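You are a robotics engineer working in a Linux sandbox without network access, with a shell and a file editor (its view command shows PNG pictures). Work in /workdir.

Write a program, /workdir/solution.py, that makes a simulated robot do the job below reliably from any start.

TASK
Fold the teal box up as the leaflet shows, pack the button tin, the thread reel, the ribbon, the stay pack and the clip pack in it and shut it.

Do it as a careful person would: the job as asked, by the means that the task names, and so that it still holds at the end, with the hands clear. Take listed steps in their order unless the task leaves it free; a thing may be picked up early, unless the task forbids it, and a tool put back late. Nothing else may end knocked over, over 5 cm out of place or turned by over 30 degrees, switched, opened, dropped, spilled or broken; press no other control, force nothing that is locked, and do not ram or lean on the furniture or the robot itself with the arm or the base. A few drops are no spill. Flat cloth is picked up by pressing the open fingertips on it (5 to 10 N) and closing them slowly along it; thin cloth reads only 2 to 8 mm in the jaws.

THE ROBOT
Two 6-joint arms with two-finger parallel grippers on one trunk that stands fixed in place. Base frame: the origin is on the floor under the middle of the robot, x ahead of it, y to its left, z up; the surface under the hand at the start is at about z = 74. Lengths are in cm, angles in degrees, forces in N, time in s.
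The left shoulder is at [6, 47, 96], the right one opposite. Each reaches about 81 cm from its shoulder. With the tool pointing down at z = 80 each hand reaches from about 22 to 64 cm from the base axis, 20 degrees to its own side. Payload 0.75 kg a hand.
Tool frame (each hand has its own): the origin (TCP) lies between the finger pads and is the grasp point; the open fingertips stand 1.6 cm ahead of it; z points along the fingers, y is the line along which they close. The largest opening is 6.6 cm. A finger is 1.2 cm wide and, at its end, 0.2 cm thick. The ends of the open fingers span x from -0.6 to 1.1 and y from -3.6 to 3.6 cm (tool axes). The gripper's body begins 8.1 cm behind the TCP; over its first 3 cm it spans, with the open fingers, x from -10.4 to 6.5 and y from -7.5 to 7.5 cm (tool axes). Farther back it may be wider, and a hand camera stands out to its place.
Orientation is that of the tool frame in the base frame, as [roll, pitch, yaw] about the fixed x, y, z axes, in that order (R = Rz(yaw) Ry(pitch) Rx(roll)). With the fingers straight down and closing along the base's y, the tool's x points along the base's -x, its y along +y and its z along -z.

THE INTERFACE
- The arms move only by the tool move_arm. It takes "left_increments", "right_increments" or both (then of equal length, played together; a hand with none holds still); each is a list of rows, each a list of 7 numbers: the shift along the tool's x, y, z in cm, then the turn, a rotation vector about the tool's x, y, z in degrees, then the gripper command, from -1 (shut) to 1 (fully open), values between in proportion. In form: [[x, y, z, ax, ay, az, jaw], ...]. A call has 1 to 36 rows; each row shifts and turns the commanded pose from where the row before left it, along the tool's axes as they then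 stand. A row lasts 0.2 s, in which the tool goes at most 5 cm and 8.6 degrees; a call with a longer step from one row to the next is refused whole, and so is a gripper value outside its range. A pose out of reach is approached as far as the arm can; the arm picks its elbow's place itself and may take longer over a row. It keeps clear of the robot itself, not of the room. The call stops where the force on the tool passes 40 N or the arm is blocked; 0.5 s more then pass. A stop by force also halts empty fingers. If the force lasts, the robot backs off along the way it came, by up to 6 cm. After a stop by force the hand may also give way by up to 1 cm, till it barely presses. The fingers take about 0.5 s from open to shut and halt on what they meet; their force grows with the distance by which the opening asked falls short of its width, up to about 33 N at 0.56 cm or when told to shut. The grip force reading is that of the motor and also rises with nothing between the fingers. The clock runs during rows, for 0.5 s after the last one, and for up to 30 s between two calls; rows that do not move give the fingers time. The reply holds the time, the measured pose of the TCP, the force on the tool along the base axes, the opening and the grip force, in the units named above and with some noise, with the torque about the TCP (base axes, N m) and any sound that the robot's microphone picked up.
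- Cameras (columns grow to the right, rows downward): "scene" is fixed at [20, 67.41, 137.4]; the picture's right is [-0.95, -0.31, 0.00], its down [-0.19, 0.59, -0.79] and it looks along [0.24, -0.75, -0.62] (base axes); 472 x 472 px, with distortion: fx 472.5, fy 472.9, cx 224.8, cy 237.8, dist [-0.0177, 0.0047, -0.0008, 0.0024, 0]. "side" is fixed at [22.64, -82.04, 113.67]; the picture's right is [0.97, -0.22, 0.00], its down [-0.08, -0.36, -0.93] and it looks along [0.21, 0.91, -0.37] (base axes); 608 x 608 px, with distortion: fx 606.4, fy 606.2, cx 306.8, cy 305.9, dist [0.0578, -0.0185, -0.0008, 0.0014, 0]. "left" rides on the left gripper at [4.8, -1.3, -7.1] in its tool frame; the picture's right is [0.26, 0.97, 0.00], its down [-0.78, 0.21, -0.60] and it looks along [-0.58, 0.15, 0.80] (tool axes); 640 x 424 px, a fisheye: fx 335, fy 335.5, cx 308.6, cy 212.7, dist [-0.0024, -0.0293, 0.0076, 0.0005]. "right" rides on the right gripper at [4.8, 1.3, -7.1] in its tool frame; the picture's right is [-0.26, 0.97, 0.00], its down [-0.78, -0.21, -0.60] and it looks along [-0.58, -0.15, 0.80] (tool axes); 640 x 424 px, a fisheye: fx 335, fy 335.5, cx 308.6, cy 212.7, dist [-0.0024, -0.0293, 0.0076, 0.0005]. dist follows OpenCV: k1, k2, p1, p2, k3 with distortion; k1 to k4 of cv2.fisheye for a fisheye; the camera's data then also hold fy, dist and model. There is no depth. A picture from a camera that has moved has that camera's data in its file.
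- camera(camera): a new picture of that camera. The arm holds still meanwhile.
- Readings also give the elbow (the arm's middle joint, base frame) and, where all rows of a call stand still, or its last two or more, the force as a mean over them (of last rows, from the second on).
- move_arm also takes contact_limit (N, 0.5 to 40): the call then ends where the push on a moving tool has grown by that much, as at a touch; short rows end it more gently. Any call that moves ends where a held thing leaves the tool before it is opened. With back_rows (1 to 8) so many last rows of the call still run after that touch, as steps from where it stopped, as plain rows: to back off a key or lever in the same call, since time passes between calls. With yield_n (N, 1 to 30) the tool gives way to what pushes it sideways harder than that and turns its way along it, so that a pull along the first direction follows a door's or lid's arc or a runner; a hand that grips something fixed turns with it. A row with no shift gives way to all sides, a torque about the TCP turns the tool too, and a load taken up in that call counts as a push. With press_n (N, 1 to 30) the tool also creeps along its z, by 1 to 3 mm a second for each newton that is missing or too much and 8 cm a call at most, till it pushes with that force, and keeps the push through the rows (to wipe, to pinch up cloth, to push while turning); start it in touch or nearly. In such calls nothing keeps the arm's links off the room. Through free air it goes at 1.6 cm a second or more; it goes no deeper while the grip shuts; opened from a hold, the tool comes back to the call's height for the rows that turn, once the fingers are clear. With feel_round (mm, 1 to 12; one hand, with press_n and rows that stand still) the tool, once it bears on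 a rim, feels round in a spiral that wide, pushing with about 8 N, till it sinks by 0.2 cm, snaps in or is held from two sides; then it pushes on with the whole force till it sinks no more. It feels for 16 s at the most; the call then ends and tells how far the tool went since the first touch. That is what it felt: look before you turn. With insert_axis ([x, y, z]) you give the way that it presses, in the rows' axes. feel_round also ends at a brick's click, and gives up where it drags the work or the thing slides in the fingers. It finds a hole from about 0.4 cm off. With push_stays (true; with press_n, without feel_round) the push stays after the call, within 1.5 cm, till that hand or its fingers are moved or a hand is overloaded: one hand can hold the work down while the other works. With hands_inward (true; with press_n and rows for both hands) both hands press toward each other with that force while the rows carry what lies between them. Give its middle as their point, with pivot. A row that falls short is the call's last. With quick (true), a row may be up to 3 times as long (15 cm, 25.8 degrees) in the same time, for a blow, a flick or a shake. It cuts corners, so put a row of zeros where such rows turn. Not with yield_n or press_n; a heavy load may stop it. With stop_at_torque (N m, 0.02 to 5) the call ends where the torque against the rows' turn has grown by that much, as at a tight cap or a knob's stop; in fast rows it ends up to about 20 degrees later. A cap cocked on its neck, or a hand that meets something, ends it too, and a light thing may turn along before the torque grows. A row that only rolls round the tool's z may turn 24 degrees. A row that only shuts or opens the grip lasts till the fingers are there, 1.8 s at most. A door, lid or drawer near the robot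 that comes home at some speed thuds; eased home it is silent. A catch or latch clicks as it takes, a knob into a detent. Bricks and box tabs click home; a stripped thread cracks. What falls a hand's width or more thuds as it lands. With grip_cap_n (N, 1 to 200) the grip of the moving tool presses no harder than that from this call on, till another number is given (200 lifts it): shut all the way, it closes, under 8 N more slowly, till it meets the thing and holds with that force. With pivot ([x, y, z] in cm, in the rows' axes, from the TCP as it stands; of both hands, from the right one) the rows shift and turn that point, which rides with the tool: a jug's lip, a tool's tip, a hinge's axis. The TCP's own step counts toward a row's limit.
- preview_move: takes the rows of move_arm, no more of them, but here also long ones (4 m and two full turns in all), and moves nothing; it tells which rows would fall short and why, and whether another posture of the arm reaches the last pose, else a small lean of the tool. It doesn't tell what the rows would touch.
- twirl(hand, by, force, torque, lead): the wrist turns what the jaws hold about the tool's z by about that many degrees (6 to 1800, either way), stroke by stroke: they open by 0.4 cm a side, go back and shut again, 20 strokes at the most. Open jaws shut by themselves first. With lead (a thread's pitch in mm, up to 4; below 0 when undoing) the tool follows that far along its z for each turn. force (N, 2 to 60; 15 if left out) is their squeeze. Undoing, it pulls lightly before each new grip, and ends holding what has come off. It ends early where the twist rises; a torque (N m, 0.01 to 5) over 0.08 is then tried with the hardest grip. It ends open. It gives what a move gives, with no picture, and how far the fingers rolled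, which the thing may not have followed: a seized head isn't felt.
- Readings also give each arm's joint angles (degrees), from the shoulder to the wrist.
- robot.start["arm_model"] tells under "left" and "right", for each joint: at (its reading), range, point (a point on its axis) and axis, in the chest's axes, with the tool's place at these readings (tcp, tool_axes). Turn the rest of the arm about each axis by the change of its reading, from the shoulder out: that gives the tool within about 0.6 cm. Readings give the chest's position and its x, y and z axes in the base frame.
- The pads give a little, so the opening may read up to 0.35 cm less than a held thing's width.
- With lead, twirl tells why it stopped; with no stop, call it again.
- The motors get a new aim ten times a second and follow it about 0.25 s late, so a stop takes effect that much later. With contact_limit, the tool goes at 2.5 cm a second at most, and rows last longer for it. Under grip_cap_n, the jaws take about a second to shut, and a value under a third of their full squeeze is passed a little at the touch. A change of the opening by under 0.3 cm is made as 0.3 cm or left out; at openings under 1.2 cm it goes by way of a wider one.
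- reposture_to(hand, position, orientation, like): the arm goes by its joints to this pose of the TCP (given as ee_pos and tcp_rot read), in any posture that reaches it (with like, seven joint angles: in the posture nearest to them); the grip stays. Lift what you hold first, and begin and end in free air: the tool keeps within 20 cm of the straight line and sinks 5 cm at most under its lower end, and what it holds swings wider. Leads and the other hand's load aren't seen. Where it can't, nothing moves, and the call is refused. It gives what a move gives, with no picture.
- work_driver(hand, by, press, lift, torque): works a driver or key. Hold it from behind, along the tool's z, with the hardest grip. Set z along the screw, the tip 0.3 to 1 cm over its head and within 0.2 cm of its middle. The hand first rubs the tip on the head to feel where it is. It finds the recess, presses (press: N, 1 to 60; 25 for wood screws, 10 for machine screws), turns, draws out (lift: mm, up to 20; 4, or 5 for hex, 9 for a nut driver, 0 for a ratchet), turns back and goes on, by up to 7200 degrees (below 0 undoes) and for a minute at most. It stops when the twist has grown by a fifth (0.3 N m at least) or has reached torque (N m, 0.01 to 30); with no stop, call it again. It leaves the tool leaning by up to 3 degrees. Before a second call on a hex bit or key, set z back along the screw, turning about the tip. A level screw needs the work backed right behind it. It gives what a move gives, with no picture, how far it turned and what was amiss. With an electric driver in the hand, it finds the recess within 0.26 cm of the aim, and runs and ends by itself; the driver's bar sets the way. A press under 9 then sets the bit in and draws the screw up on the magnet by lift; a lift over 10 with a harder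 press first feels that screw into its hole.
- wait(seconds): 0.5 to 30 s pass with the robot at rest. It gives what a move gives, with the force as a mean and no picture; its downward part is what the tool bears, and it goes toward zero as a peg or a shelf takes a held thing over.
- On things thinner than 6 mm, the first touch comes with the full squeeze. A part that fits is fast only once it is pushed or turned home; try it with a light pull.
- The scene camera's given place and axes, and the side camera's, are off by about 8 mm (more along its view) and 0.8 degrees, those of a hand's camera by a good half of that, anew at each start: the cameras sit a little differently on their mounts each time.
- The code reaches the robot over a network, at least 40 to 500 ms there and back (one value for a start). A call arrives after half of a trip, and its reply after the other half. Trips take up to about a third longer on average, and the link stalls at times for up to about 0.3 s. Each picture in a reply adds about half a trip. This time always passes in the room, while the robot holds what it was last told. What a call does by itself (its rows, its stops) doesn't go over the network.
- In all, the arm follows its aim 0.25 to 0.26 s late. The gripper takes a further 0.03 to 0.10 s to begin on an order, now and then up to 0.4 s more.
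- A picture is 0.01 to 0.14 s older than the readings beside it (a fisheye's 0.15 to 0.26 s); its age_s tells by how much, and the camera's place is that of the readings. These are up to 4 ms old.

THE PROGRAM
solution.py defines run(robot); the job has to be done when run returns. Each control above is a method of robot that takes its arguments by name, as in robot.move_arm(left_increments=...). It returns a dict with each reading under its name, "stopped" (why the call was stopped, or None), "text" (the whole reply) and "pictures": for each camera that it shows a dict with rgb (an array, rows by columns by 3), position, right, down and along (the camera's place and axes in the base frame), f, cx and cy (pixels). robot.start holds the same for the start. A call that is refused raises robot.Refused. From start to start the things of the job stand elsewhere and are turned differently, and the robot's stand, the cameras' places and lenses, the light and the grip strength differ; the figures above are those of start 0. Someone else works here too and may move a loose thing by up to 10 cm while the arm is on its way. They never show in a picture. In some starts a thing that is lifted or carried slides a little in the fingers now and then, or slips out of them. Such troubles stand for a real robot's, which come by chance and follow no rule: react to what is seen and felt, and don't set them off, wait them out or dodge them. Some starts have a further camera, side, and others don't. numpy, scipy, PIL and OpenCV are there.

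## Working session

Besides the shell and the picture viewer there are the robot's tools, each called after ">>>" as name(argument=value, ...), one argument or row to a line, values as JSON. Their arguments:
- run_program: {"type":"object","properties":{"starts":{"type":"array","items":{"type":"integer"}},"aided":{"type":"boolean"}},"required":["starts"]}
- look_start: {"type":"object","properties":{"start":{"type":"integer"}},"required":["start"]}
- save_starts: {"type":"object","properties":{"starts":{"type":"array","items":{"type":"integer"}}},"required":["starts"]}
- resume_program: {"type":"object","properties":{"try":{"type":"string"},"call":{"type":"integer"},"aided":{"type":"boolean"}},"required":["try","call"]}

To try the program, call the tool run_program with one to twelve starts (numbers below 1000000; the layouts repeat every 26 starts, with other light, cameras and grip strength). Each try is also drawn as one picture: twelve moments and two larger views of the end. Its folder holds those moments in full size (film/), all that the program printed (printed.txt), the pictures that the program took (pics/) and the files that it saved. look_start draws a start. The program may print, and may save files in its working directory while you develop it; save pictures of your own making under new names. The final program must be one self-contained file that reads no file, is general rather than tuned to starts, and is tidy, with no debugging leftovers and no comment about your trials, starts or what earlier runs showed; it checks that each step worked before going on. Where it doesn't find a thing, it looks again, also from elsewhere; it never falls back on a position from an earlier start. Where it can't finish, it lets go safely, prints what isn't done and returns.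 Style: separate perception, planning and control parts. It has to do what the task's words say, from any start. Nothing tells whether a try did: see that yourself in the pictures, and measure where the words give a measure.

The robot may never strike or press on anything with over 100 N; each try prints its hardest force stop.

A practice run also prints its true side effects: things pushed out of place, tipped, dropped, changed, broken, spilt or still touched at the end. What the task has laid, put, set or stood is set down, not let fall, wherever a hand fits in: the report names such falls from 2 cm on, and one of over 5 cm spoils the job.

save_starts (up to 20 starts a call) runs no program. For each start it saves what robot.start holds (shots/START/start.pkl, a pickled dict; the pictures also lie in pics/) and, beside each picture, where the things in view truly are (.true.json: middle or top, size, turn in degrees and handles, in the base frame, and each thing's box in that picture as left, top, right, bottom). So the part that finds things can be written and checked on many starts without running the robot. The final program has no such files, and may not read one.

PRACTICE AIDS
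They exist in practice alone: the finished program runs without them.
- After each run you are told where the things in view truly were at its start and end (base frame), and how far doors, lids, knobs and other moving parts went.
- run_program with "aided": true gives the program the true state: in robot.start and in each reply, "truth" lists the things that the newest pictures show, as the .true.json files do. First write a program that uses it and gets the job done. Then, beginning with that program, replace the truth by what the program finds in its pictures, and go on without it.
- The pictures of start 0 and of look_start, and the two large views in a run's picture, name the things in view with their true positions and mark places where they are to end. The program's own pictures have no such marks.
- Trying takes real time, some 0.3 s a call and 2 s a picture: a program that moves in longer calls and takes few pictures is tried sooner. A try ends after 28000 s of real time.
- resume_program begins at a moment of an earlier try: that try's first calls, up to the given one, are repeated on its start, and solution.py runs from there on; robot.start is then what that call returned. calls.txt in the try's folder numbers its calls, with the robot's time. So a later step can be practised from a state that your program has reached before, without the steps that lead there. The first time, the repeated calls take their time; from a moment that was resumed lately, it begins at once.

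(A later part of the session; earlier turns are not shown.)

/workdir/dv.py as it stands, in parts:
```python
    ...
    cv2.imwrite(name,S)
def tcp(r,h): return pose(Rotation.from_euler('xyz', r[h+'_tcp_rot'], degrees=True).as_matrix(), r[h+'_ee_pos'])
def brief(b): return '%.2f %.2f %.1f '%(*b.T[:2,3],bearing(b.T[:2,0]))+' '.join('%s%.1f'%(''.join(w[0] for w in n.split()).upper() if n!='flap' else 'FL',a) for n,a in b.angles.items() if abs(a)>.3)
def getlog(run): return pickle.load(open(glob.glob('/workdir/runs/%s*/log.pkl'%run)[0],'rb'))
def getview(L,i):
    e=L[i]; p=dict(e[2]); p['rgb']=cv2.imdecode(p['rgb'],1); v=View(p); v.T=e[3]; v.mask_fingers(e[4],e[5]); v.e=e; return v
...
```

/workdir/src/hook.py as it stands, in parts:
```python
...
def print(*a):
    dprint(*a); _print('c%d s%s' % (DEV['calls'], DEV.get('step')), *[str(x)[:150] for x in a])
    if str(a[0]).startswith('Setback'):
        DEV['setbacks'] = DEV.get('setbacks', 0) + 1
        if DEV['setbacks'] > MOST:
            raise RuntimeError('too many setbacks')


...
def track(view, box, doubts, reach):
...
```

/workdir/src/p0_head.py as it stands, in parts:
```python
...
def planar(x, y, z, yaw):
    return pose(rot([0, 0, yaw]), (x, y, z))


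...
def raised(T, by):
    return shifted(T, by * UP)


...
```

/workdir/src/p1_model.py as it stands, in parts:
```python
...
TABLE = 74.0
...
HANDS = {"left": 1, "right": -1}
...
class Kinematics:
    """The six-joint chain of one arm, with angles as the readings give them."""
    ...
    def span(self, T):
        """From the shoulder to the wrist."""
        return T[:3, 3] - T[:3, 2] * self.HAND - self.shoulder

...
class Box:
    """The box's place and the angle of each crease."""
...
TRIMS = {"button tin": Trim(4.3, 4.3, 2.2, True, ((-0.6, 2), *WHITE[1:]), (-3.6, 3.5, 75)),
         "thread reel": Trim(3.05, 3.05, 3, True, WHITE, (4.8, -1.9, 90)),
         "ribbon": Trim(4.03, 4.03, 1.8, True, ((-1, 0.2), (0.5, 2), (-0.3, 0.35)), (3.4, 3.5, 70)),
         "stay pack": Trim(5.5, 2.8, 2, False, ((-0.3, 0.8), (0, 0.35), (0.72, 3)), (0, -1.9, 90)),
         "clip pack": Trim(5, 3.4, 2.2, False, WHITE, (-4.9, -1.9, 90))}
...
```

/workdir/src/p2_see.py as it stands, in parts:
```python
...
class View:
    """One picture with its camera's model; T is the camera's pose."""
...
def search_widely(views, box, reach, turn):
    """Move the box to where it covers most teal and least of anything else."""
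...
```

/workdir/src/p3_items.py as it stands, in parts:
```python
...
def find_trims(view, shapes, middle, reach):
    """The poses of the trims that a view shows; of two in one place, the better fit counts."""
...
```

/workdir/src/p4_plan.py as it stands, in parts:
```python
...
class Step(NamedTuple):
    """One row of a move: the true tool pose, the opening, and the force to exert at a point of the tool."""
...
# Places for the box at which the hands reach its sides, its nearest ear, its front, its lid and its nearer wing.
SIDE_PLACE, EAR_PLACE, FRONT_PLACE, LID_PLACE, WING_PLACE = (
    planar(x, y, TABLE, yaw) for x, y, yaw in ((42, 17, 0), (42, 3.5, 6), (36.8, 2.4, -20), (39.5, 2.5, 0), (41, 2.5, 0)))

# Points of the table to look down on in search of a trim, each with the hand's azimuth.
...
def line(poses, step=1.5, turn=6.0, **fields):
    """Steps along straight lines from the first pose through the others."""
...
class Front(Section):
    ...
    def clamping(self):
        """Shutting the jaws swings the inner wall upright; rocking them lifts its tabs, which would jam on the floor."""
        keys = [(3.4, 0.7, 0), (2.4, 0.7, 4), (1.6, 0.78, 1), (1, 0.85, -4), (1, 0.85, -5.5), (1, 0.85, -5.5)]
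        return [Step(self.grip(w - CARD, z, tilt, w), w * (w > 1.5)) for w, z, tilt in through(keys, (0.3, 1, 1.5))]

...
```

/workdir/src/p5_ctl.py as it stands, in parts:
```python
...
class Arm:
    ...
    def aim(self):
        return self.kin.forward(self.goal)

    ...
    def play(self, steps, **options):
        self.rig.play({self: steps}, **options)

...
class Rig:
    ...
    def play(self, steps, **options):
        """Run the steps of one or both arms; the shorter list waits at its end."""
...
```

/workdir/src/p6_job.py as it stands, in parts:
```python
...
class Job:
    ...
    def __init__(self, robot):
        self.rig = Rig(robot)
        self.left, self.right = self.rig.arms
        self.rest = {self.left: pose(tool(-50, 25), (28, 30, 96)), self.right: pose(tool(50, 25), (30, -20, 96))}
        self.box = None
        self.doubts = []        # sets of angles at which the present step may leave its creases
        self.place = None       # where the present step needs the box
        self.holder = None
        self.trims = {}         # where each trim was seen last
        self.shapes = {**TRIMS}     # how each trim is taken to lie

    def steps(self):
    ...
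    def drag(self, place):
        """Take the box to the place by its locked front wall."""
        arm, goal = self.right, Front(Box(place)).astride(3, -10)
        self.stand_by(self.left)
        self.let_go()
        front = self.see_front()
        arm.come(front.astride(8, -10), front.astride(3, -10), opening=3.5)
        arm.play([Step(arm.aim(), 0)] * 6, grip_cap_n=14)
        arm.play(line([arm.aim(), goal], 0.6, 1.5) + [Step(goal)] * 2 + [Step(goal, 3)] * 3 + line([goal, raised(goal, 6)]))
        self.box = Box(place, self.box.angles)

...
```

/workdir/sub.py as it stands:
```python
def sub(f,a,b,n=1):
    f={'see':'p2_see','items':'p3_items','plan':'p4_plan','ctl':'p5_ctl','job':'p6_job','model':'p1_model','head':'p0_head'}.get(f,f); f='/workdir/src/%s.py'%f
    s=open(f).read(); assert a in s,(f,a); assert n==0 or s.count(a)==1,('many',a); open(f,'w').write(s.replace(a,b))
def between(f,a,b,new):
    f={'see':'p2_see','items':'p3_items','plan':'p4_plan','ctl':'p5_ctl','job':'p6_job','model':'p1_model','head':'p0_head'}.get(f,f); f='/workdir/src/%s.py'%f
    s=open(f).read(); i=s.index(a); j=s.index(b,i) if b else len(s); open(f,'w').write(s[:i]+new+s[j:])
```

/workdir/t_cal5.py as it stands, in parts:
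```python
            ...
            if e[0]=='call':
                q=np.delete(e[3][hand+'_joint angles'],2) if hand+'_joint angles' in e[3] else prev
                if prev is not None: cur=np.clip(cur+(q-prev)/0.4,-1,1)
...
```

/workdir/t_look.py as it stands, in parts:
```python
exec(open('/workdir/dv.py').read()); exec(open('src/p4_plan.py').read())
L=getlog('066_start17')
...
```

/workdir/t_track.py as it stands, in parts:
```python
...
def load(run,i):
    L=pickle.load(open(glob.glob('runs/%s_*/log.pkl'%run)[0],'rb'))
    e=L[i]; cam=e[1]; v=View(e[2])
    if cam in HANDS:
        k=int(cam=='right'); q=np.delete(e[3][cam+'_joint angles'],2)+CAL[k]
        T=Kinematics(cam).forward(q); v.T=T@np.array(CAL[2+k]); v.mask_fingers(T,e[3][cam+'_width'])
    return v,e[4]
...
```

```bash
cd /workdir; python3 - <<'P'
from sub import sub
sub('plan', '''SIDE_PLACE, EAR_PLACE, FRONT_PLACE, LID_PLACE, WING_PLACE = (
    planar(x, y, TABLE, yaw) for x, y, yaw in ((42, 17, 0), (42, 3.5, 6), (36.8, 2.4, -20), (39.5, 2.5, 0), (41, 2.5, 0)))
''', '''SIDE_PLACE = planar(42, 17, TABLE, 0)
EAR_PLACE = planar(42, 3.5, TABLE, 6)
FRONT_PLACE = planar(36.8, 2.4, TABLE, -20)
LID_PLACE = planar(39.5, 2.5, TABLE, 0)
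WING_PLACE = planar(41, 2.5, TABLE, 0)
''')
sub('plan', '"""Shutting the jaws swings the inner wall upright; rocking them lifts its tabs, which would jam on the floor."""',
    '"""Shutting the jaws swings the inner wall upright; rocking them lifts its tabs clear of the floor."""')
sub('job', '''        arm.play(line([arm.aim(), goal], 0.6, 1.5) + [Step(goal)] * 2 + [Step(goal, 3)] * 3 + line([goal, raised(goal, 6)]))
''', '''        release = [Step(goal)] * 2 + [Step(goal, 3)] * 3 + line([goal, raised(goal, 6)])
        arm.play(line([arm.aim(), goal], 0.6, 1.5) + release)
''')
sub('job', '''        self.doubts = []        # sets of angles at which the present step may leave its creases
        self.place = None       # where the present step needs the box
        self.holder = None
        self.trims = {}         # where each trim was seen last
        self.shapes = {**TRIMS}     # how each trim is taken to lie
''', '''        self.doubts = []            # sets of angles at which the present step may leave its creases
        self.place = None           # where the present step needs the box
        self.holder = None          # the arm that holds the box down
        self.trims = {}             # where each trim was seen last
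        self.shapes = dict(TRIMS)   # how each trim is taken to lie
''')
P
cat src/p[0-9]*.py > final.py; awk 'length>120{print FILENAME": "FNR": "length}' final.py; wc -l final.py
python3 - <<'P'
import ast,re,collections
src=open('/workdir/final.py').read(); t=ast.parse(src)
words=collections.Counter(re.findall(r'[A-Za-z_]\w*',src))
for n in ast.walk(t):
    if isinstance(n,(ast.FunctionDef,ast.ClassDef)) and words[n.name]<2 and not n.name.startswith('__'): print('unused def',n.name)
    if isinstance(n,ast.FunctionDef):
        used={x.id for x in ast.walk(n) if isinstance(x,ast.Name) and isinstance(x.ctx,ast.Load)}
        for a in n.args.args:
            if a.arg not in used and a.arg!='self': print('unused arg',n.name,a.arg)
        for x in ast.walk(n):
            if isinstance(x,ast.Name) and isinstance(x.ctx,ast.Store) and x.id not in used and x.id!='_': print('unused var',n.name,x.id)
for n in t.body:
    if isinstance(n,ast.Assign):
        for x in ast.walk(n.targets[0]):
            if isinstance(x,ast.Name) and words[x.id]<2: print('unused const',x.id)
attrs=collections.Counter(x.attr for x in ast.walk(t) if isinstance(x,ast.Attribute) and isinstance(x.ctx,ast.Load))
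for x in ast.walk(t):
    if isinstance(x,ast.Attribute) and isinstance(x.ctx,ast.Store) and not attrs[x.attr]: print('unused attr',x.attr)
for c in t.body:
    if isinstance(c,ast.ClassDef):
        for f in c.body:
            if isinstance(f,ast.FunctionDef) and not f.name.startswith('__') and not attrs[f.name]: print('unused method',c.name,f.name)
P
cat > t_empty.py <<'P'
exec(open('dv.py').read())
import warnings; warnings.simplefilter('error')
L=getlog('072_start121'); i=[k for k,e in enumerate(L) if e[0]=='view'][0]
v=getview(L,i)
for T in (planar(-60,80,74,0),planar(44,2,74,0)):
    for gray in (None,128,0):
        v=getview(L,i)
        if gray is not None:
            p=dict(L[i][2]); p['rgb']=np.full((424,640,3),gray,np.uint8); w=View(p); w.T=v.T; w.clear=v.clear; v=w
        try:
            b,f,m=track(v,Box(T),[[{'lid':a} for a in (0.,10.)]],5); print(gray,f,m,end=' ')
            print(find_trims(v,TRIMS,(45,-30,74.4),18).keys())
        except Exception as e: print(gray,'ERR',repr(e))
P
python3 t_empty.py
```

```text
1696 final.py
None 0 0 dict_keys([])
128 0 0 dict_keys([])
0 0 0 0 ERR RuntimeWarning('Mean of empty slice.')
None 80 224 dict_keys([])
128 0 374 dict_keys([])
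0 0 0 0 ERR RuntimeWarning('Mean of empty slice.')Exception ignored in: <_io.FileIO name='/workdir/runs/072_start121/log.pkl' mode='rb' closefd=True>
Traceback (most recent call last):
  File "<string>", line 29, in getlog
ResourceWarning: unclosed file <_io.BufferedReader name='/workdir/runs/072_start121/log.pkl'>
```

```bash
cd /workdir; cp final.py solution.py; python3 -m py_compile solution.py && md5sum solution.py
```

```text
5ab0f29796b4565df3bc810775839810  solution.py
```

>>> run_program(
  starts=[211,213,218,220,221,227],
)

```text
start 211: the program ran to its end; ended at 922 s after 451 calls; force stops 1, the hardest at 40 N; side effects: none; picture: runs/073_start211/film.png
truly, at the start (base frame, cm): teal box middle [42.3, 2.8, 74.1], turned 31.0 degrees; button tin middle [39.2, -25.4, 75.9], turned -115.0 degrees; teal box inside top [42.2, 2.9, 74.3], turned 31.0 degrees; thread reel middle [35.6, -33.2, 76.3], turned -115.0 degrees; ribbon middle [46.9, -29.0, 75.7], turned -115.0 degrees; stay pack middle [43.6, -36.7, 75.8], turned -25.0 degrees; clip pack middle [53.7, -34.6, 75.9], turned -115.0 degrees; teal box left side middle [32.1, -3.4, 74.1], turned to 0.0 degrees (shut 90.0, open 0.0); teal box left back ear middle [27.0, 5.1, 74.1], turned to 0.0 degrees (shut 90.0, open 0.0); teal box back wall middle [37.2, 11.3, 74.1], turned to -0.0 degrees (shut 90.0, open 0.0); teal box left front ear middle [37.4, -12.1, 74.1], turned to -0.0 degrees (shut 90.0, open 0.0); teal box front wall middle [47.5, -5.7, 74.1], turned to -0.0 degrees (shut 90.0, open 0.0); teal box wall top middle [48.8, -7.9, 74.1], turned to -0.0 degrees (shut 90.0, open 0.0); teal box left lid wing middle [22.8, 13.9, 74.1], turned to 0.0 degrees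 (shut 90.0, open 0.0); teal box lid middle [32.3, 19.3, 74.1], turned to -0.0 degrees (shut 90.0, open 0.0); teal box inner wall middle [50.1, -10.1, 74.1], turned to 0.0 degrees (shut 90.0, open 0.0)
truly, at the end (base frame, cm): teal box middle [39.2, 2.6, 74.1], turned 1.0 degrees; button tin middle [35.4, 5.8, 75.4], turned -110.0 degrees; teal box inside top [39.2, 2.8, 74.3], turned 1.0 degrees; thread reel middle [44.0, 0.8, 75.8], turned -95.0 degrees; ribbon middle [42.3, 6.0, 75.2], turned -115.0 degrees; stay pack middle [39.3, 0.4, 75.3], turned -89.0 degrees; clip pack middle [34.4, 0.4, 75.4], turned -89.0 degrees; teal box wall top middle [39.3, -4.7, 78.7], turned to 82.6 degrees (shut 90.0, open 0.0); teal box left front ear middle [32.4, -4.8, 76.5], turned to 89.6 degrees (shut 90.0, open 0.0); teal box front wall middle [39.3, -5.1, 76.4], turned to 89.4 degrees (shut 90.0, open 0.0); teal box lid flap middle [39.2, -3.9, 77.1], turned to 87.5 degrees (shut 90.0, open 0.0); teal box inner wall middle [39.3, -4.3, 76.5], turned to 96.4 degrees (shut 90.0, open 0.0); teal box left back ear middle [31.9, 9.9, 76.4], turned to 89.3 degrees (shut 90.0, open 0.0); trim board middle [45.1, -32.8, 74.4], turned -115.0 degrees; teal box right front ear middle [46.1, -4.6, 76.5], turned to 89.6 degrees (shut 90.0, open 0.0); teal box left lid wing middle [30.0, 2.9, 77.1], turned to 91.1 degrees (shut 90.0, open 0.0)
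truly, parts that move: teal box left side turns from 90 (shut) to 0 (open) degrees: 0 at the start, 0 to 148.7 on the way, 88.8 at the end; teal box left back ear turns from 90 (shut) to 0 (open) degrees: 0 at the start, -28.7 to 142.1 on the way, 89.3 at the end; teal box back wall turns from 90 (shut) to 0 (open) degrees: -0 at the start, -4.2 to 90.6 on the way, 87.1 at the end; teal box left front ear turns from 90 (shut) to 0 (open) degrees: -0 at the start, -28.4 to 142.2 on the way, 89.6 at the end; teal box front wall turns from 90 (shut) to 0 (open) degrees: -0 at the start, -2.4 to 89.9 on the way, 89.4 at the end; teal box wall top turns from 90 (shut) to 0 (open) degrees: -0 at the start, -0.1 to 97.6 on the way, 82.6 at the end; teal box left lid wing turns from 90 (shut) to 0 (open) degrees: 0 at the start, 0 to 157.8 on the way, 91.1 at the end; teal box lid turns from 90 (shut) to 0 (open) degrees: -0 at the start, -0.1 to 91.8 on the way, 91.8 at the end
Setback: stopped in row 15 (left hand): the force on the tool passed its limit at 40 N (the readings are from after the stop); the commanded pose is now the measured one

start 213: the program ran to its end; ended at 1304 s after 608 calls; force stops 3, the hardest at 48 N; side effects: none; picture: runs/073_start213/film.png
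truly, at the start (base frame, cm): teal box middle [39.8, 0.5, 74.1], turned -23.0 degrees; button tin middle [39.9, -23.5, 75.9], turned -97.0 degrees; teal box inside top [39.8, 0.7, 74.3], turned -23.0 degrees; thread reel middle [38.8, -32.1, 76.3], turned -97.0 degrees; ribbon middle [48.3, -24.6, 75.7], turned -97.0 degrees; stay pack middle [47.5, -33.0, 75.8], turned -7.0 degrees; clip pack middle [56.5, -27.9, 75.9], turned -97.0 degrees; teal box left side middle [28.8, 5.2, 74.1], turned to 0.0 degrees (shut 90.0, open 0.0); teal box left back ear middle [32.8, 14.3, 74.1], turned to 0.0 degrees (shut 90.0, open 0.0); teal box front wall middle [35.8, -8.6, 74.1], turned to -0.0 degrees (shut 90.0, open 0.0); teal box back wall middle [43.7, 9.6, 74.1], turned to -0.0 degrees (shut 90.0, open 0.0); teal box left front ear middle [24.8, -4.1, 74.1], turned to -0.0 degrees (shut 90.0, open 0.0); teal box wall top middle [34.8, -11.0, 74.1], turned to -0.0 degrees (shut 90.0, open 0.0); teal box inner wall middle [33.8, -13.3, 74.1], turned to 0.0 degrees (shut 90.0, open 0.0); teal box right side middle [50.7, -4.2, 74.1], turned to 0.0 degrees (shut 90.0, open 0.0); teal box lid middle [47.4, 18.2, 74.1], turned to 0.0 degrees (shut 90.0, open 0.0)
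truly, at the end (base frame, cm): teal box middle [38.7, 3.5, 74.1], turned 0.0 degrees; button tin middle [35.1, 6.6, 75.4], turned -92.0 degrees; teal box inside top [38.7, 3.7, 74.3], turned 0.0 degrees; thread reel middle [43.3, 1.5, 75.8], turned -18.0 degrees; ribbon middle [42.1, 6.9, 75.2], turned -97.0 degrees; stay pack middle [38.7, 1.4, 75.3], turned 90.0 degrees; clip pack middle [33.7, 1.4, 75.4], turned -90.0 degrees; teal box wall top middle [38.8, -3.8, 78.7], turned to 83.4 degrees (shut 90.0, open 0.0); teal box left front ear middle [32.0, -3.8, 76.4], turned to 89.6 degrees (shut 90.0, open 0.0); teal box front wall middle [38.8, -4.2, 76.4], turned to 89.4 degrees (shut 90.0, open 0.0); teal box lid flap middle [38.8, -3.0, 76.9], turned to 87.0 degrees (shut 90.0, open 0.0); teal box inner wall middle [38.8, -3.4, 76.5], turned to 95.6 degrees (shut 90.0, open 0.0); teal box left back ear middle [31.6, 10.8, 76.4], turned to 89.4 degrees (shut 90.0, open 0.0); teal box back wall middle [38.7, 11.3, 76.4], turned to 87.1 degrees (shut 90.0, open 0.0); trim board middle [47.8, -28.8, 74.4], turned -97.0 degrees; teal box right front ear middle [45.6, -3.8, 76.4], turned to 89.6 degrees (shut 90.0, open 0.0)
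truly, parts that move: teal box left side turns from 90 (shut) to 0 (open) degrees: 0 at the start, 0 to 151.1 on the way, 89.8 at the end; teal box left back ear turns from 90 (shut) to 0 (open) degrees: 0 at the start, -45.8 to 148.7 on the way, 89.4 at the end; teal box front wall turns from 90 (shut) to 0 (open) degrees: -0 at the start, -3.2 to 90 on the way, 89.4 at the end; teal box back wall turns from 90 (shut) to 0 (open) degrees: -0 at the start, -3.1 to 90.6 on the way, 87.1 at the end; teal box left front ear turns from 90 (shut) to 0 (open) degrees: -0 at the start, -45.9 to 149.5 on the way, 89.6 at the end; teal box wall top turns from 90 (shut) to 0 (open) degrees: -0 at the start, -0.1 to 97.7 on the way, 83.4 at the end; teal box inner wall turns from 90 (shut) to 0 (open) degrees: 0 at the start, 0 to 109.4 on the way, 95.6 at the end; teal box right side turns from 90 (shut) to 0 (open) degrees: 0 at the start, 0 to 146.8 on the way, 89.8 at the end
Setback: stopped in row 4 (left hand): the force on the tool passed its limit at 40 N (the readings are from after the stop); the commanded pose is now the measured one
Setback: stopped in row 4 (left hand): the force on the tool passed its limit at 40 N (the readings are from after the stop); the commanded pose is now the measured one
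Setback: the box has left its place
Setback: stopped in row 2 (right hand): the force on the tool passed its limit at 48 N (the readings are from after the stop); the commanded pose is now the measured one
Setback: the thread reel isn't between the fingers

start 218: the program ran to its end; ended at 1037 s after 510 calls; force stops 1, the hardest at 40 N; side effects: none; picture: runs/073_start218/film.png
truly, at the start (base frame, cm): teal box middle [44.1, 5.4, 74.1], turned -8.0 degrees; button tin middle [33.4, -28.1, 75.9], turned -75.0 degrees; teal box inside top [44.2, 5.6, 74.3], turned -8.0 degrees; thread reel middle [35.6, -36.5, 76.3], turned -75.0 degrees; ribbon middle [41.6, -26.0, 75.7], turned -75.0 degrees; stay pack middle [43.9, -34.1, 75.8], turned 15.0 degrees; clip pack middle [50.4, -26.0, 75.9], turned -75.0 degrees; trim board middle [42.7, -30.1, 74.4], turned -75.0 degrees; teal box left front ear middle [31.0, -3.1, 74.1], turned to -0.0 degrees (shut 90.0, open 0.0); teal box left side middle [32.3, 7.0, 74.1], turned to 0.0 degrees (shut 90.0, open 0.0); teal box front wall middle [42.8, -4.4, 74.1], turned to -0.0 degrees (shut 90.0, open 0.0); teal box wall top middle [42.5, -7.0, 74.1], turned to -0.0 degrees (shut 90.0, open 0.0); teal box inner wall middle [42.2, -9.5, 74.1], turned to 0.0 degrees (shut 90.0, open 0.0); teal box left back ear middle [33.6, 16.7, 74.1], turned to 0.0 degrees (shut 90.0, open 0.0); teal box back wall middle [45.4, 15.2, 74.1], turned to -0.0 degrees (shut 90.0, open 0.0); teal box right front ear middle [54.6, -6.3, 74.1], turned to -0.0 degrees (shut 90.0, open 0.0)
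truly, at the end (base frame, cm): teal box middle [39.4, 2.6, 74.1], turned -2.0 degrees; button tin middle [35.7, 5.7, 75.4], turned -72.0 degrees; teal box inside top [39.4, 2.7, 74.3], turned -2.0 degrees; thread reel middle [44.3, 0.5, 75.8], turned -56.0 degrees; ribbon middle [42.9, 5.9, 75.2], turned -77.0 degrees; stay pack middle [39.3, 0.3, 75.3], turned 88.0 degrees; clip pack middle [34.4, 0.8, 75.4], turned -92.0 degrees; teal box wall top middle [39.1, -4.8, 78.7], turned to 81.6 degrees (shut 90.0, open 0.0); teal box left front ear middle [32.3, -4.6, 76.4], turned to 89.6 degrees (shut 90.0, open 0.0); teal box front wall middle [39.1, -5.1, 76.4], turned to 89.4 degrees (shut 90.0, open 0.0); teal box inner wall middle [39.2, -4.4, 76.5], turned to 97.4 degrees (shut 90.0, open 0.0); teal box lid flap middle [39.2, -4.0, 76.8], turned to 86.7 degrees (shut 90.0, open 0.0); trim board middle [42.7, -30.1, 74.4], turned -75.0 degrees; teal box left back ear middle [32.4, 10.1, 76.4], turned to 89.3 degrees (shut 90.0, open 0.0); teal box right front ear middle [46.0, -5.0, 76.4], turned to 89.6 degrees (shut 90.0, open 0.0); teal box left lid wing middle [30.2, 3.3, 76.9], turned to 90.6 degrees (shut 90.0, open 0.0)
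truly, parts that move: teal box left front ear turns from 90 (shut) to 0 (open) degrees: -0 at the start, -44.6 to 149.9 on the way, 89.6 at the end; teal box left side turns from 90 (shut) to 0 (open) degrees: 0 at the start, 0 to 150.8 on the way, 89.2 at the end; teal box front wall turns from 90 (shut) to 0 (open) degrees: -0 at the start, -2.2 to 90.6 on the way, 89.4 at the end; teal box wall top turns from 90 (shut) to 0 (open) degrees: -0 at the start, -0.2 to 92.7 on the way, 81.6 at the end; teal box inner wall turns from 90 (shut) to 0 (open) degrees: 0 at the start, 0 to 109.4 on the way, 97.4 at the end; teal box left back ear turns from 90 (shut) to 0 (open) degrees: 0 at the start, -44.6 to 149.8 on the way, 89.3 at the end; teal box back wall turns from 90 (shut) to 0 (open) degrees: -0 at the start, -1.8 to 90.6 on the way, 87.2 at the end; teal box right front ear turns from 90 (shut) to 0 (open) degrees: -0 at the start, -28.3 to 140.9 on the way, 89.6 at the end
Setback: a place is out of reach
Setback: the box has left its place
Setback: stopped in row 16 (left hand): the force on the tool passed its limit at 40 N (the readings are from after the stop); the commanded pose is now the measured one

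start 220: the program ran to its end; ended at 1228 s after 484 calls; force stops 0; side effects: none; picture: runs/073_start220/film.png
truly, at the start (base frame, cm): teal box middle [45.2, 0.1, 74.1], turned 10.0 degrees; button tin middle [37.6, -23.3, 75.9], turned -104.0 degrees; teal box inside top [45.1, 0.2, 74.3], turned 10.0 degrees; thread reel middle [35.5, -31.6, 76.3], turned -104.0 degrees; ribbon middle [45.8, -25.4, 75.7], turned -104.0 degrees; stay pack middle [43.9, -33.6, 75.8], turned -14.0 degrees; clip pack middle [53.5, -29.6, 75.9], turned -104.0 degrees; teal box left side middle [33.4, -2.0, 74.1], turned to 0.0 degrees (shut 90.0, open 0.0); teal box left back ear middle [31.7, 7.7, 74.1], turned to 0.0 degrees (shut 90.0, open 0.0); trim board middle [44.8, -29.5, 74.4], turned -104.0 degrees; teal box left front ear middle [35.2, -12.1, 74.1], turned to -0.0 degrees (shut 90.0, open 0.0); teal box back wall middle [43.4, 9.8, 74.1], turned to -0.0 degrees (shut 90.0, open 0.0); teal box left lid wing middle [31.0, 17.4, 74.1], turned to 0.0 degrees (shut 90.0, open 0.0); teal box front wall middle [46.9, -9.7, 74.1], turned to -0.0 degrees (shut 90.0, open 0.0); teal box wall top middle [47.4, -12.3, 74.1], turned to -0.0 degrees (shut 90.0, open 0.0); teal box lid middle [41.8, 19.1, 74.1], turned to 0.0 degrees (shut 90.0, open 0.0)
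truly, at the end (base frame, cm): teal box middle [39.0, 2.1, 74.1], turned -1.0 degrees; button tin middle [35.3, 5.4, 75.4], turned -97.0 degrees; teal box inside top [39.0, 2.3, 74.3], turned -1.0 degrees; thread reel middle [43.8, 0.1, 75.8], turned -85.0 degrees; ribbon middle [42.3, 5.4, 75.2], turned -105.0 degrees; stay pack middle [39.0, -0.1, 75.3], turned 89.0 degrees; clip pack middle [34.1, 0.0, 75.4], turned -91.0 degrees; teal box wall top middle [38.9, -5.3, 78.7], turned to 84.2 degrees (shut 90.0, open 0.0); teal box left front ear middle [32.1, -5.2, 76.4], turned to 89.6 degrees (shut 90.0, open 0.0); teal box front wall middle [38.9, -5.6, 76.4], turned to 89.4 degrees (shut 90.0, open 0.0); teal box lid flap middle [38.9, -4.4, 77.1], turned to 87.4 degrees (shut 90.0, open 0.0); teal box inner wall middle [38.9, -4.9, 76.5], turned to 94.9 degrees (shut 90.0, open 0.0); trim board middle [44.8, -29.5, 74.4], turned -104.0 degrees; teal box left back ear middle [32.0, 9.5, 76.4], turned to 89.3 degrees (shut 90.0, open 0.0); teal box right front ear middle [45.7, -5.4, 76.4], turned to 89.6 degrees (shut 90.0, open 0.0); teal box left lid wing middle [29.8, 2.6, 77.1], turned to 91.5 degrees (shut 90.0, open 0.0)
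truly, parts that move: teal box left side turns from 90 (shut) to 0 (open) degrees: 0 at the start, 0 to 147.3 on the way, 89.4 at the end; teal box left back ear turns from 90 (shut) to 0 (open) degrees: 0 at the start, -25.8 to 142.4 on the way, 89.3 at the end; teal box left front ear turns from 90 (shut) to 0 (open) degrees: -0 at the start, -25.4 to 142.6 on the way, 89.6 at the end; teal box back wall turns from 90 (shut) to 0 (open) degrees: -0 at the start, -4.8 to 90.6 on the way, 87.1 at the end; teal box left lid wing turns from 90 (shut) to 0 (open) degrees: 0 at the start, 0 to 156.9 on the way, 91.5 at the end; teal box front wall turns from 90 (shut) to 0 (open) degrees: -0 at the start, -1.8 to 90 on the way, 89.4 at the end; teal box wall top turns from 90 (shut) to 0 (open) degrees: -0 at the start, -0.1 to 97.3 on the way, 84.2 at the end; teal box lid turns from 90 (shut) to 0 (open) degrees: 0 at the start, -0.1 to 92 on the way, 92 at the end
Setback: stopped in row 6 (right hand): the held thing left the tool; the commanded pose is now the measured one

start 221: the program ran to its end; ended at 1136 s after 512 calls; force stops 0; side effects: none; picture: runs/073_start221/film.png
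truly, at the start (base frame, cm): teal box middle [41.5, 2.4, 74.1], turned 19.0 degrees; button tin middle [37.8, -25.1, 75.9], turned -122.0 degrees; teal box inside top [41.4, 2.5, 74.3], turned 19.0 degrees; thread reel middle [33.3, -32.5, 76.3], turned -122.0 degrees; ribbon middle [45.0, -29.6, 75.7], turned -122.0 degrees; stay pack middle [40.8, -36.9, 75.8], turned -32.0 degrees; clip pack middle [51.1, -35.9, 75.9], turned -122.0 degrees; teal box left side middle [30.2, -1.6, 74.1], turned to 0.0 degrees (shut 90.0, open 0.0); teal box left front ear middle [33.6, -11.2, 74.1], turned to -0.0 degrees (shut 90.0, open 0.0); teal box left back ear middle [27.0, 7.7, 74.1], turned to 0.0 degrees (shut 90.0, open 0.0); teal box front wall middle [44.8, -7.0, 74.1], turned to -0.0 degrees (shut 90.0, open 0.0); teal box wall top middle [45.6, -9.4, 74.1], turned to -0.0 degrees (shut 90.0, open 0.0); teal box back wall middle [38.2, 11.7, 74.1], turned to -0.0 degrees (shut 90.0, open 0.0); teal box inner wall middle [46.5, -11.8, 74.1], turned to 0.0 degrees (shut 90.0, open 0.0); trim board middle [42.8, -33.2, 74.4], turned -122.0 degrees; teal box left lid wing middle [24.7, 17.2, 74.1], turned to 0.0 degrees (shut 90.0, open 0.0)
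truly, at the end (base frame, cm): teal box middle [39.3, 2.6, 74.1], turned -1.0 degrees; button tin middle [35.5, 6.0, 75.4], turned -115.0 degrees; teal box inside top [39.3, 2.8, 74.3], turned -1.0 degrees; thread reel middle [44.0, 0.5, 75.8], turned -7.0 degrees; ribbon middle [42.5, 6.1, 75.2], turned -122.0 degrees; stay pack middle [39.1, 0.3, 75.3], turned -91.0 degrees; clip pack middle [34.2, 0.5, 75.4], turned -91.0 degrees; teal box wall top middle [39.2, -4.8, 78.7], turned to 84.5 degrees (shut 90.0, open 0.0); teal box left front ear middle [32.4, -4.6, 76.4], turned to 89.6 degrees (shut 90.0, open 0.0); teal box front wall middle [39.2, -5.1, 76.4], turned to 89.4 degrees (shut 90.0, open 0.0); teal box lid flap middle [39.2, -3.9, 77.0], turned to 87.1 degrees (shut 90.0, open 0.0); teal box inner wall middle [39.2, -4.4, 76.5], turned to 94.5 degrees (shut 90.0, open 0.0); teal box left back ear middle [32.3, 10.1, 76.4], turned to 89.4 degrees (shut 90.0, open 0.0); trim board middle [42.8, -33.2, 74.4], turned -122.0 degrees; teal box right front ear middle [46.0, -4.9, 76.4], turned to 89.6 degrees (shut 90.0, open 0.0); teal box left lid wing middle [30.2, 3.2, 77.0], turned to 92.8 degrees (shut 90.0, open 0.0)
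truly, parts that move: teal box left side turns from 90 (shut) to 0 (open) degrees: 0 at the start, 0 to 151.6 on the way, 89.8 at the end; teal box left front ear turns from 90 (shut) to 0 (open) degrees: -0 at the start, -47.7 to 150.7 on the way, 89.6 at the end; teal box left back ear turns from 90 (shut) to 0 (open) degrees: 0 at the start, -47.7 to 149.1 on the way, 89.4 at the end; teal box front wall turns from 90 (shut) to 0 (open) degrees: -0 at the start, -2.7 to 89.9 on the way, 89.4 at the end; teal box wall top turns from 90 (shut) to 0 (open) degrees: -0 at the start, -0.1 to 97.4 on the way, 84.5 at the end; teal box back wall turns from 90 (shut) to 0 (open) degrees: -0 at the start, -2.8 to 90.6 on the way, 87.1 at the end; teal box inner wall turns from 90 (shut) to 0 (open) degrees: 0 at the start, 0 to 109.6 on the way, 94.5 at the end; teal box left lid wing turns from 90 (shut) to 0 (open) degrees: 0 at the start, 0 to 160.4 on the way, 92.8 at the end
Setback: the box has left its place
Setback: the thread reel isn't between the fingers

start 227: the program ran to its end; ended at 1141 s after 531 calls; force stops 0; side effects: none; picture: runs/073_start227/film.png
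truly, at the start (base frame, cm): teal box middle [44.7, -0.3, 74.1], turned 1.0 degrees; button tin middle [35.3, -22.6, 75.9], turned -108.0 degrees; teal box inside top [44.7, -0.1, 74.3], turned 1.0 degrees; thread reel middle [32.8, -30.8, 76.3], turned -108.0 degrees; ribbon middle [43.4, -25.2, 75.7], turned -108.0 degrees; stay pack middle [41.1, -33.3, 75.8], turned -18.0 degrees; clip pack middle [50.9, -29.9, 75.9], turned -108.0 degrees; teal box left side middle [32.8, -0.5, 74.1], turned to 0.0 degrees (shut 90.0, open 0.0); teal box left back ear middle [32.6, 9.3, 74.1], turned to 0.0 degrees (shut 90.0, open 0.0); teal box back wall middle [44.5, 9.7, 74.1], turned to -0.0 degrees (shut 90.0, open 0.0); teal box left front ear middle [33.1, -10.7, 74.1], turned to -0.0 degrees (shut 90.0, open 0.0); teal box front wall middle [45.0, -10.2, 74.1], turned to -0.0 degrees (shut 90.0, open 0.0); teal box left lid wing middle [33.3, 19.1, 74.1], turned to 0.0 degrees (shut 90.0, open 0.0); teal box wall top middle [45.0, -12.8, 74.1], turned to -0.0 degrees (shut 90.0, open 0.0); trim board middle [42.2, -29.2, 74.4], turned -108.0 degrees; teal box lid middle [44.3, 19.1, 74.1], turned to 0.0 degrees (shut 90.0, open 0.0)
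truly, at the end (base frame, cm): teal box middle [39.6, 2.3, 74.1], turned 0.0 degrees; button tin middle [36.4, 5.8, 75.4], turned -99.0 degrees; teal box inside top [39.6, 2.5, 74.3], turned 0.0 degrees; thread reel middle [44.4, 0.3, 75.8], turned -102.0 degrees; ribbon middle [42.9, 5.7, 75.2], turned -107.0 degrees; stay pack middle [39.5, -0.1, 75.3], turned -90.0 degrees; clip pack middle [34.7, 0.3, 75.4], turned -90.0 degrees; teal box wall top middle [39.6, -5.0, 78.7], turned to 83.5 degrees (shut 90.0, open 0.0); teal box left front ear middle [32.8, -5.0, 76.4], turned to 89.6 degrees (shut 90.0, open 0.0); trim board middle [42.2, -29.2, 74.4], turned -108.0 degrees; teal box front wall middle [39.6, -5.3, 76.4], turned to 89.4 degrees (shut 90.0, open 0.0); teal box lid flap middle [39.6, -4.2, 77.0], turned to 87.1 degrees (shut 90.0, open 0.0); teal box inner wall middle [39.6, -4.6, 76.5], turned to 95.5 degrees (shut 90.0, open 0.0); teal box left back ear middle [32.6, 9.7, 76.4], turned to 89.3 degrees (shut 90.0, open 0.0); teal box right front ear middle [46.4, -5.1, 76.4], turned to 89.6 degrees (shut 90.0, open 0.0); teal box back wall middle [39.7, 10.1, 76.4], turned to 87.2 degrees (shut 90.0, open 0.0)
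truly, parts that move: teal box left side turns from 90 (shut) to 0 (open) degrees: 0 at the start, 0 to 144.7 on the way, 89.5 at the end; teal box left back ear turns from 90 (shut) to 0 (open) degrees: 0 at the start, -23.8 to 142.4 on the way, 89.3 at the end; teal box back wall turns from 90 (shut) to 0 (open) degrees: -0 at the start, -2.6 to 90.6 on the way, 87.2 at the end; teal box left front ear turns from 90 (shut) to 0 (open) degrees: -0 at the start, -23.9 to 142.5 on the way, 89.6 at the end; teal box front wall turns from 90 (shut) to 0 (open) degrees: -0 at the start, -0.4 to 89.9 on the way, 89.4 at the end; teal box left lid wing turns from 90 (shut) to 0 (open) degrees: 0 at the start, 0 to 160.3 on the way, 91.5 at the end; teal box wall top turns from 90 (shut) to 0 (open) degrees: -0 at the start, -0.1 to 97.3 on the way, 83.5 at the end; teal box lid turns from 90 (shut) to 0 (open) degrees: 0 at the start, -0.1 to 92.4 on the way, 92.3 at the end
Setback: the box has left its place
Setback: the box has left its place
Setback: stopped in row 6 (right hand): the held thing left the tool; the commanded pose is now the measured one
Setback: stopped in row 6 (right hand): the held thing left the tool; the commanded pose is now the measured one
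```

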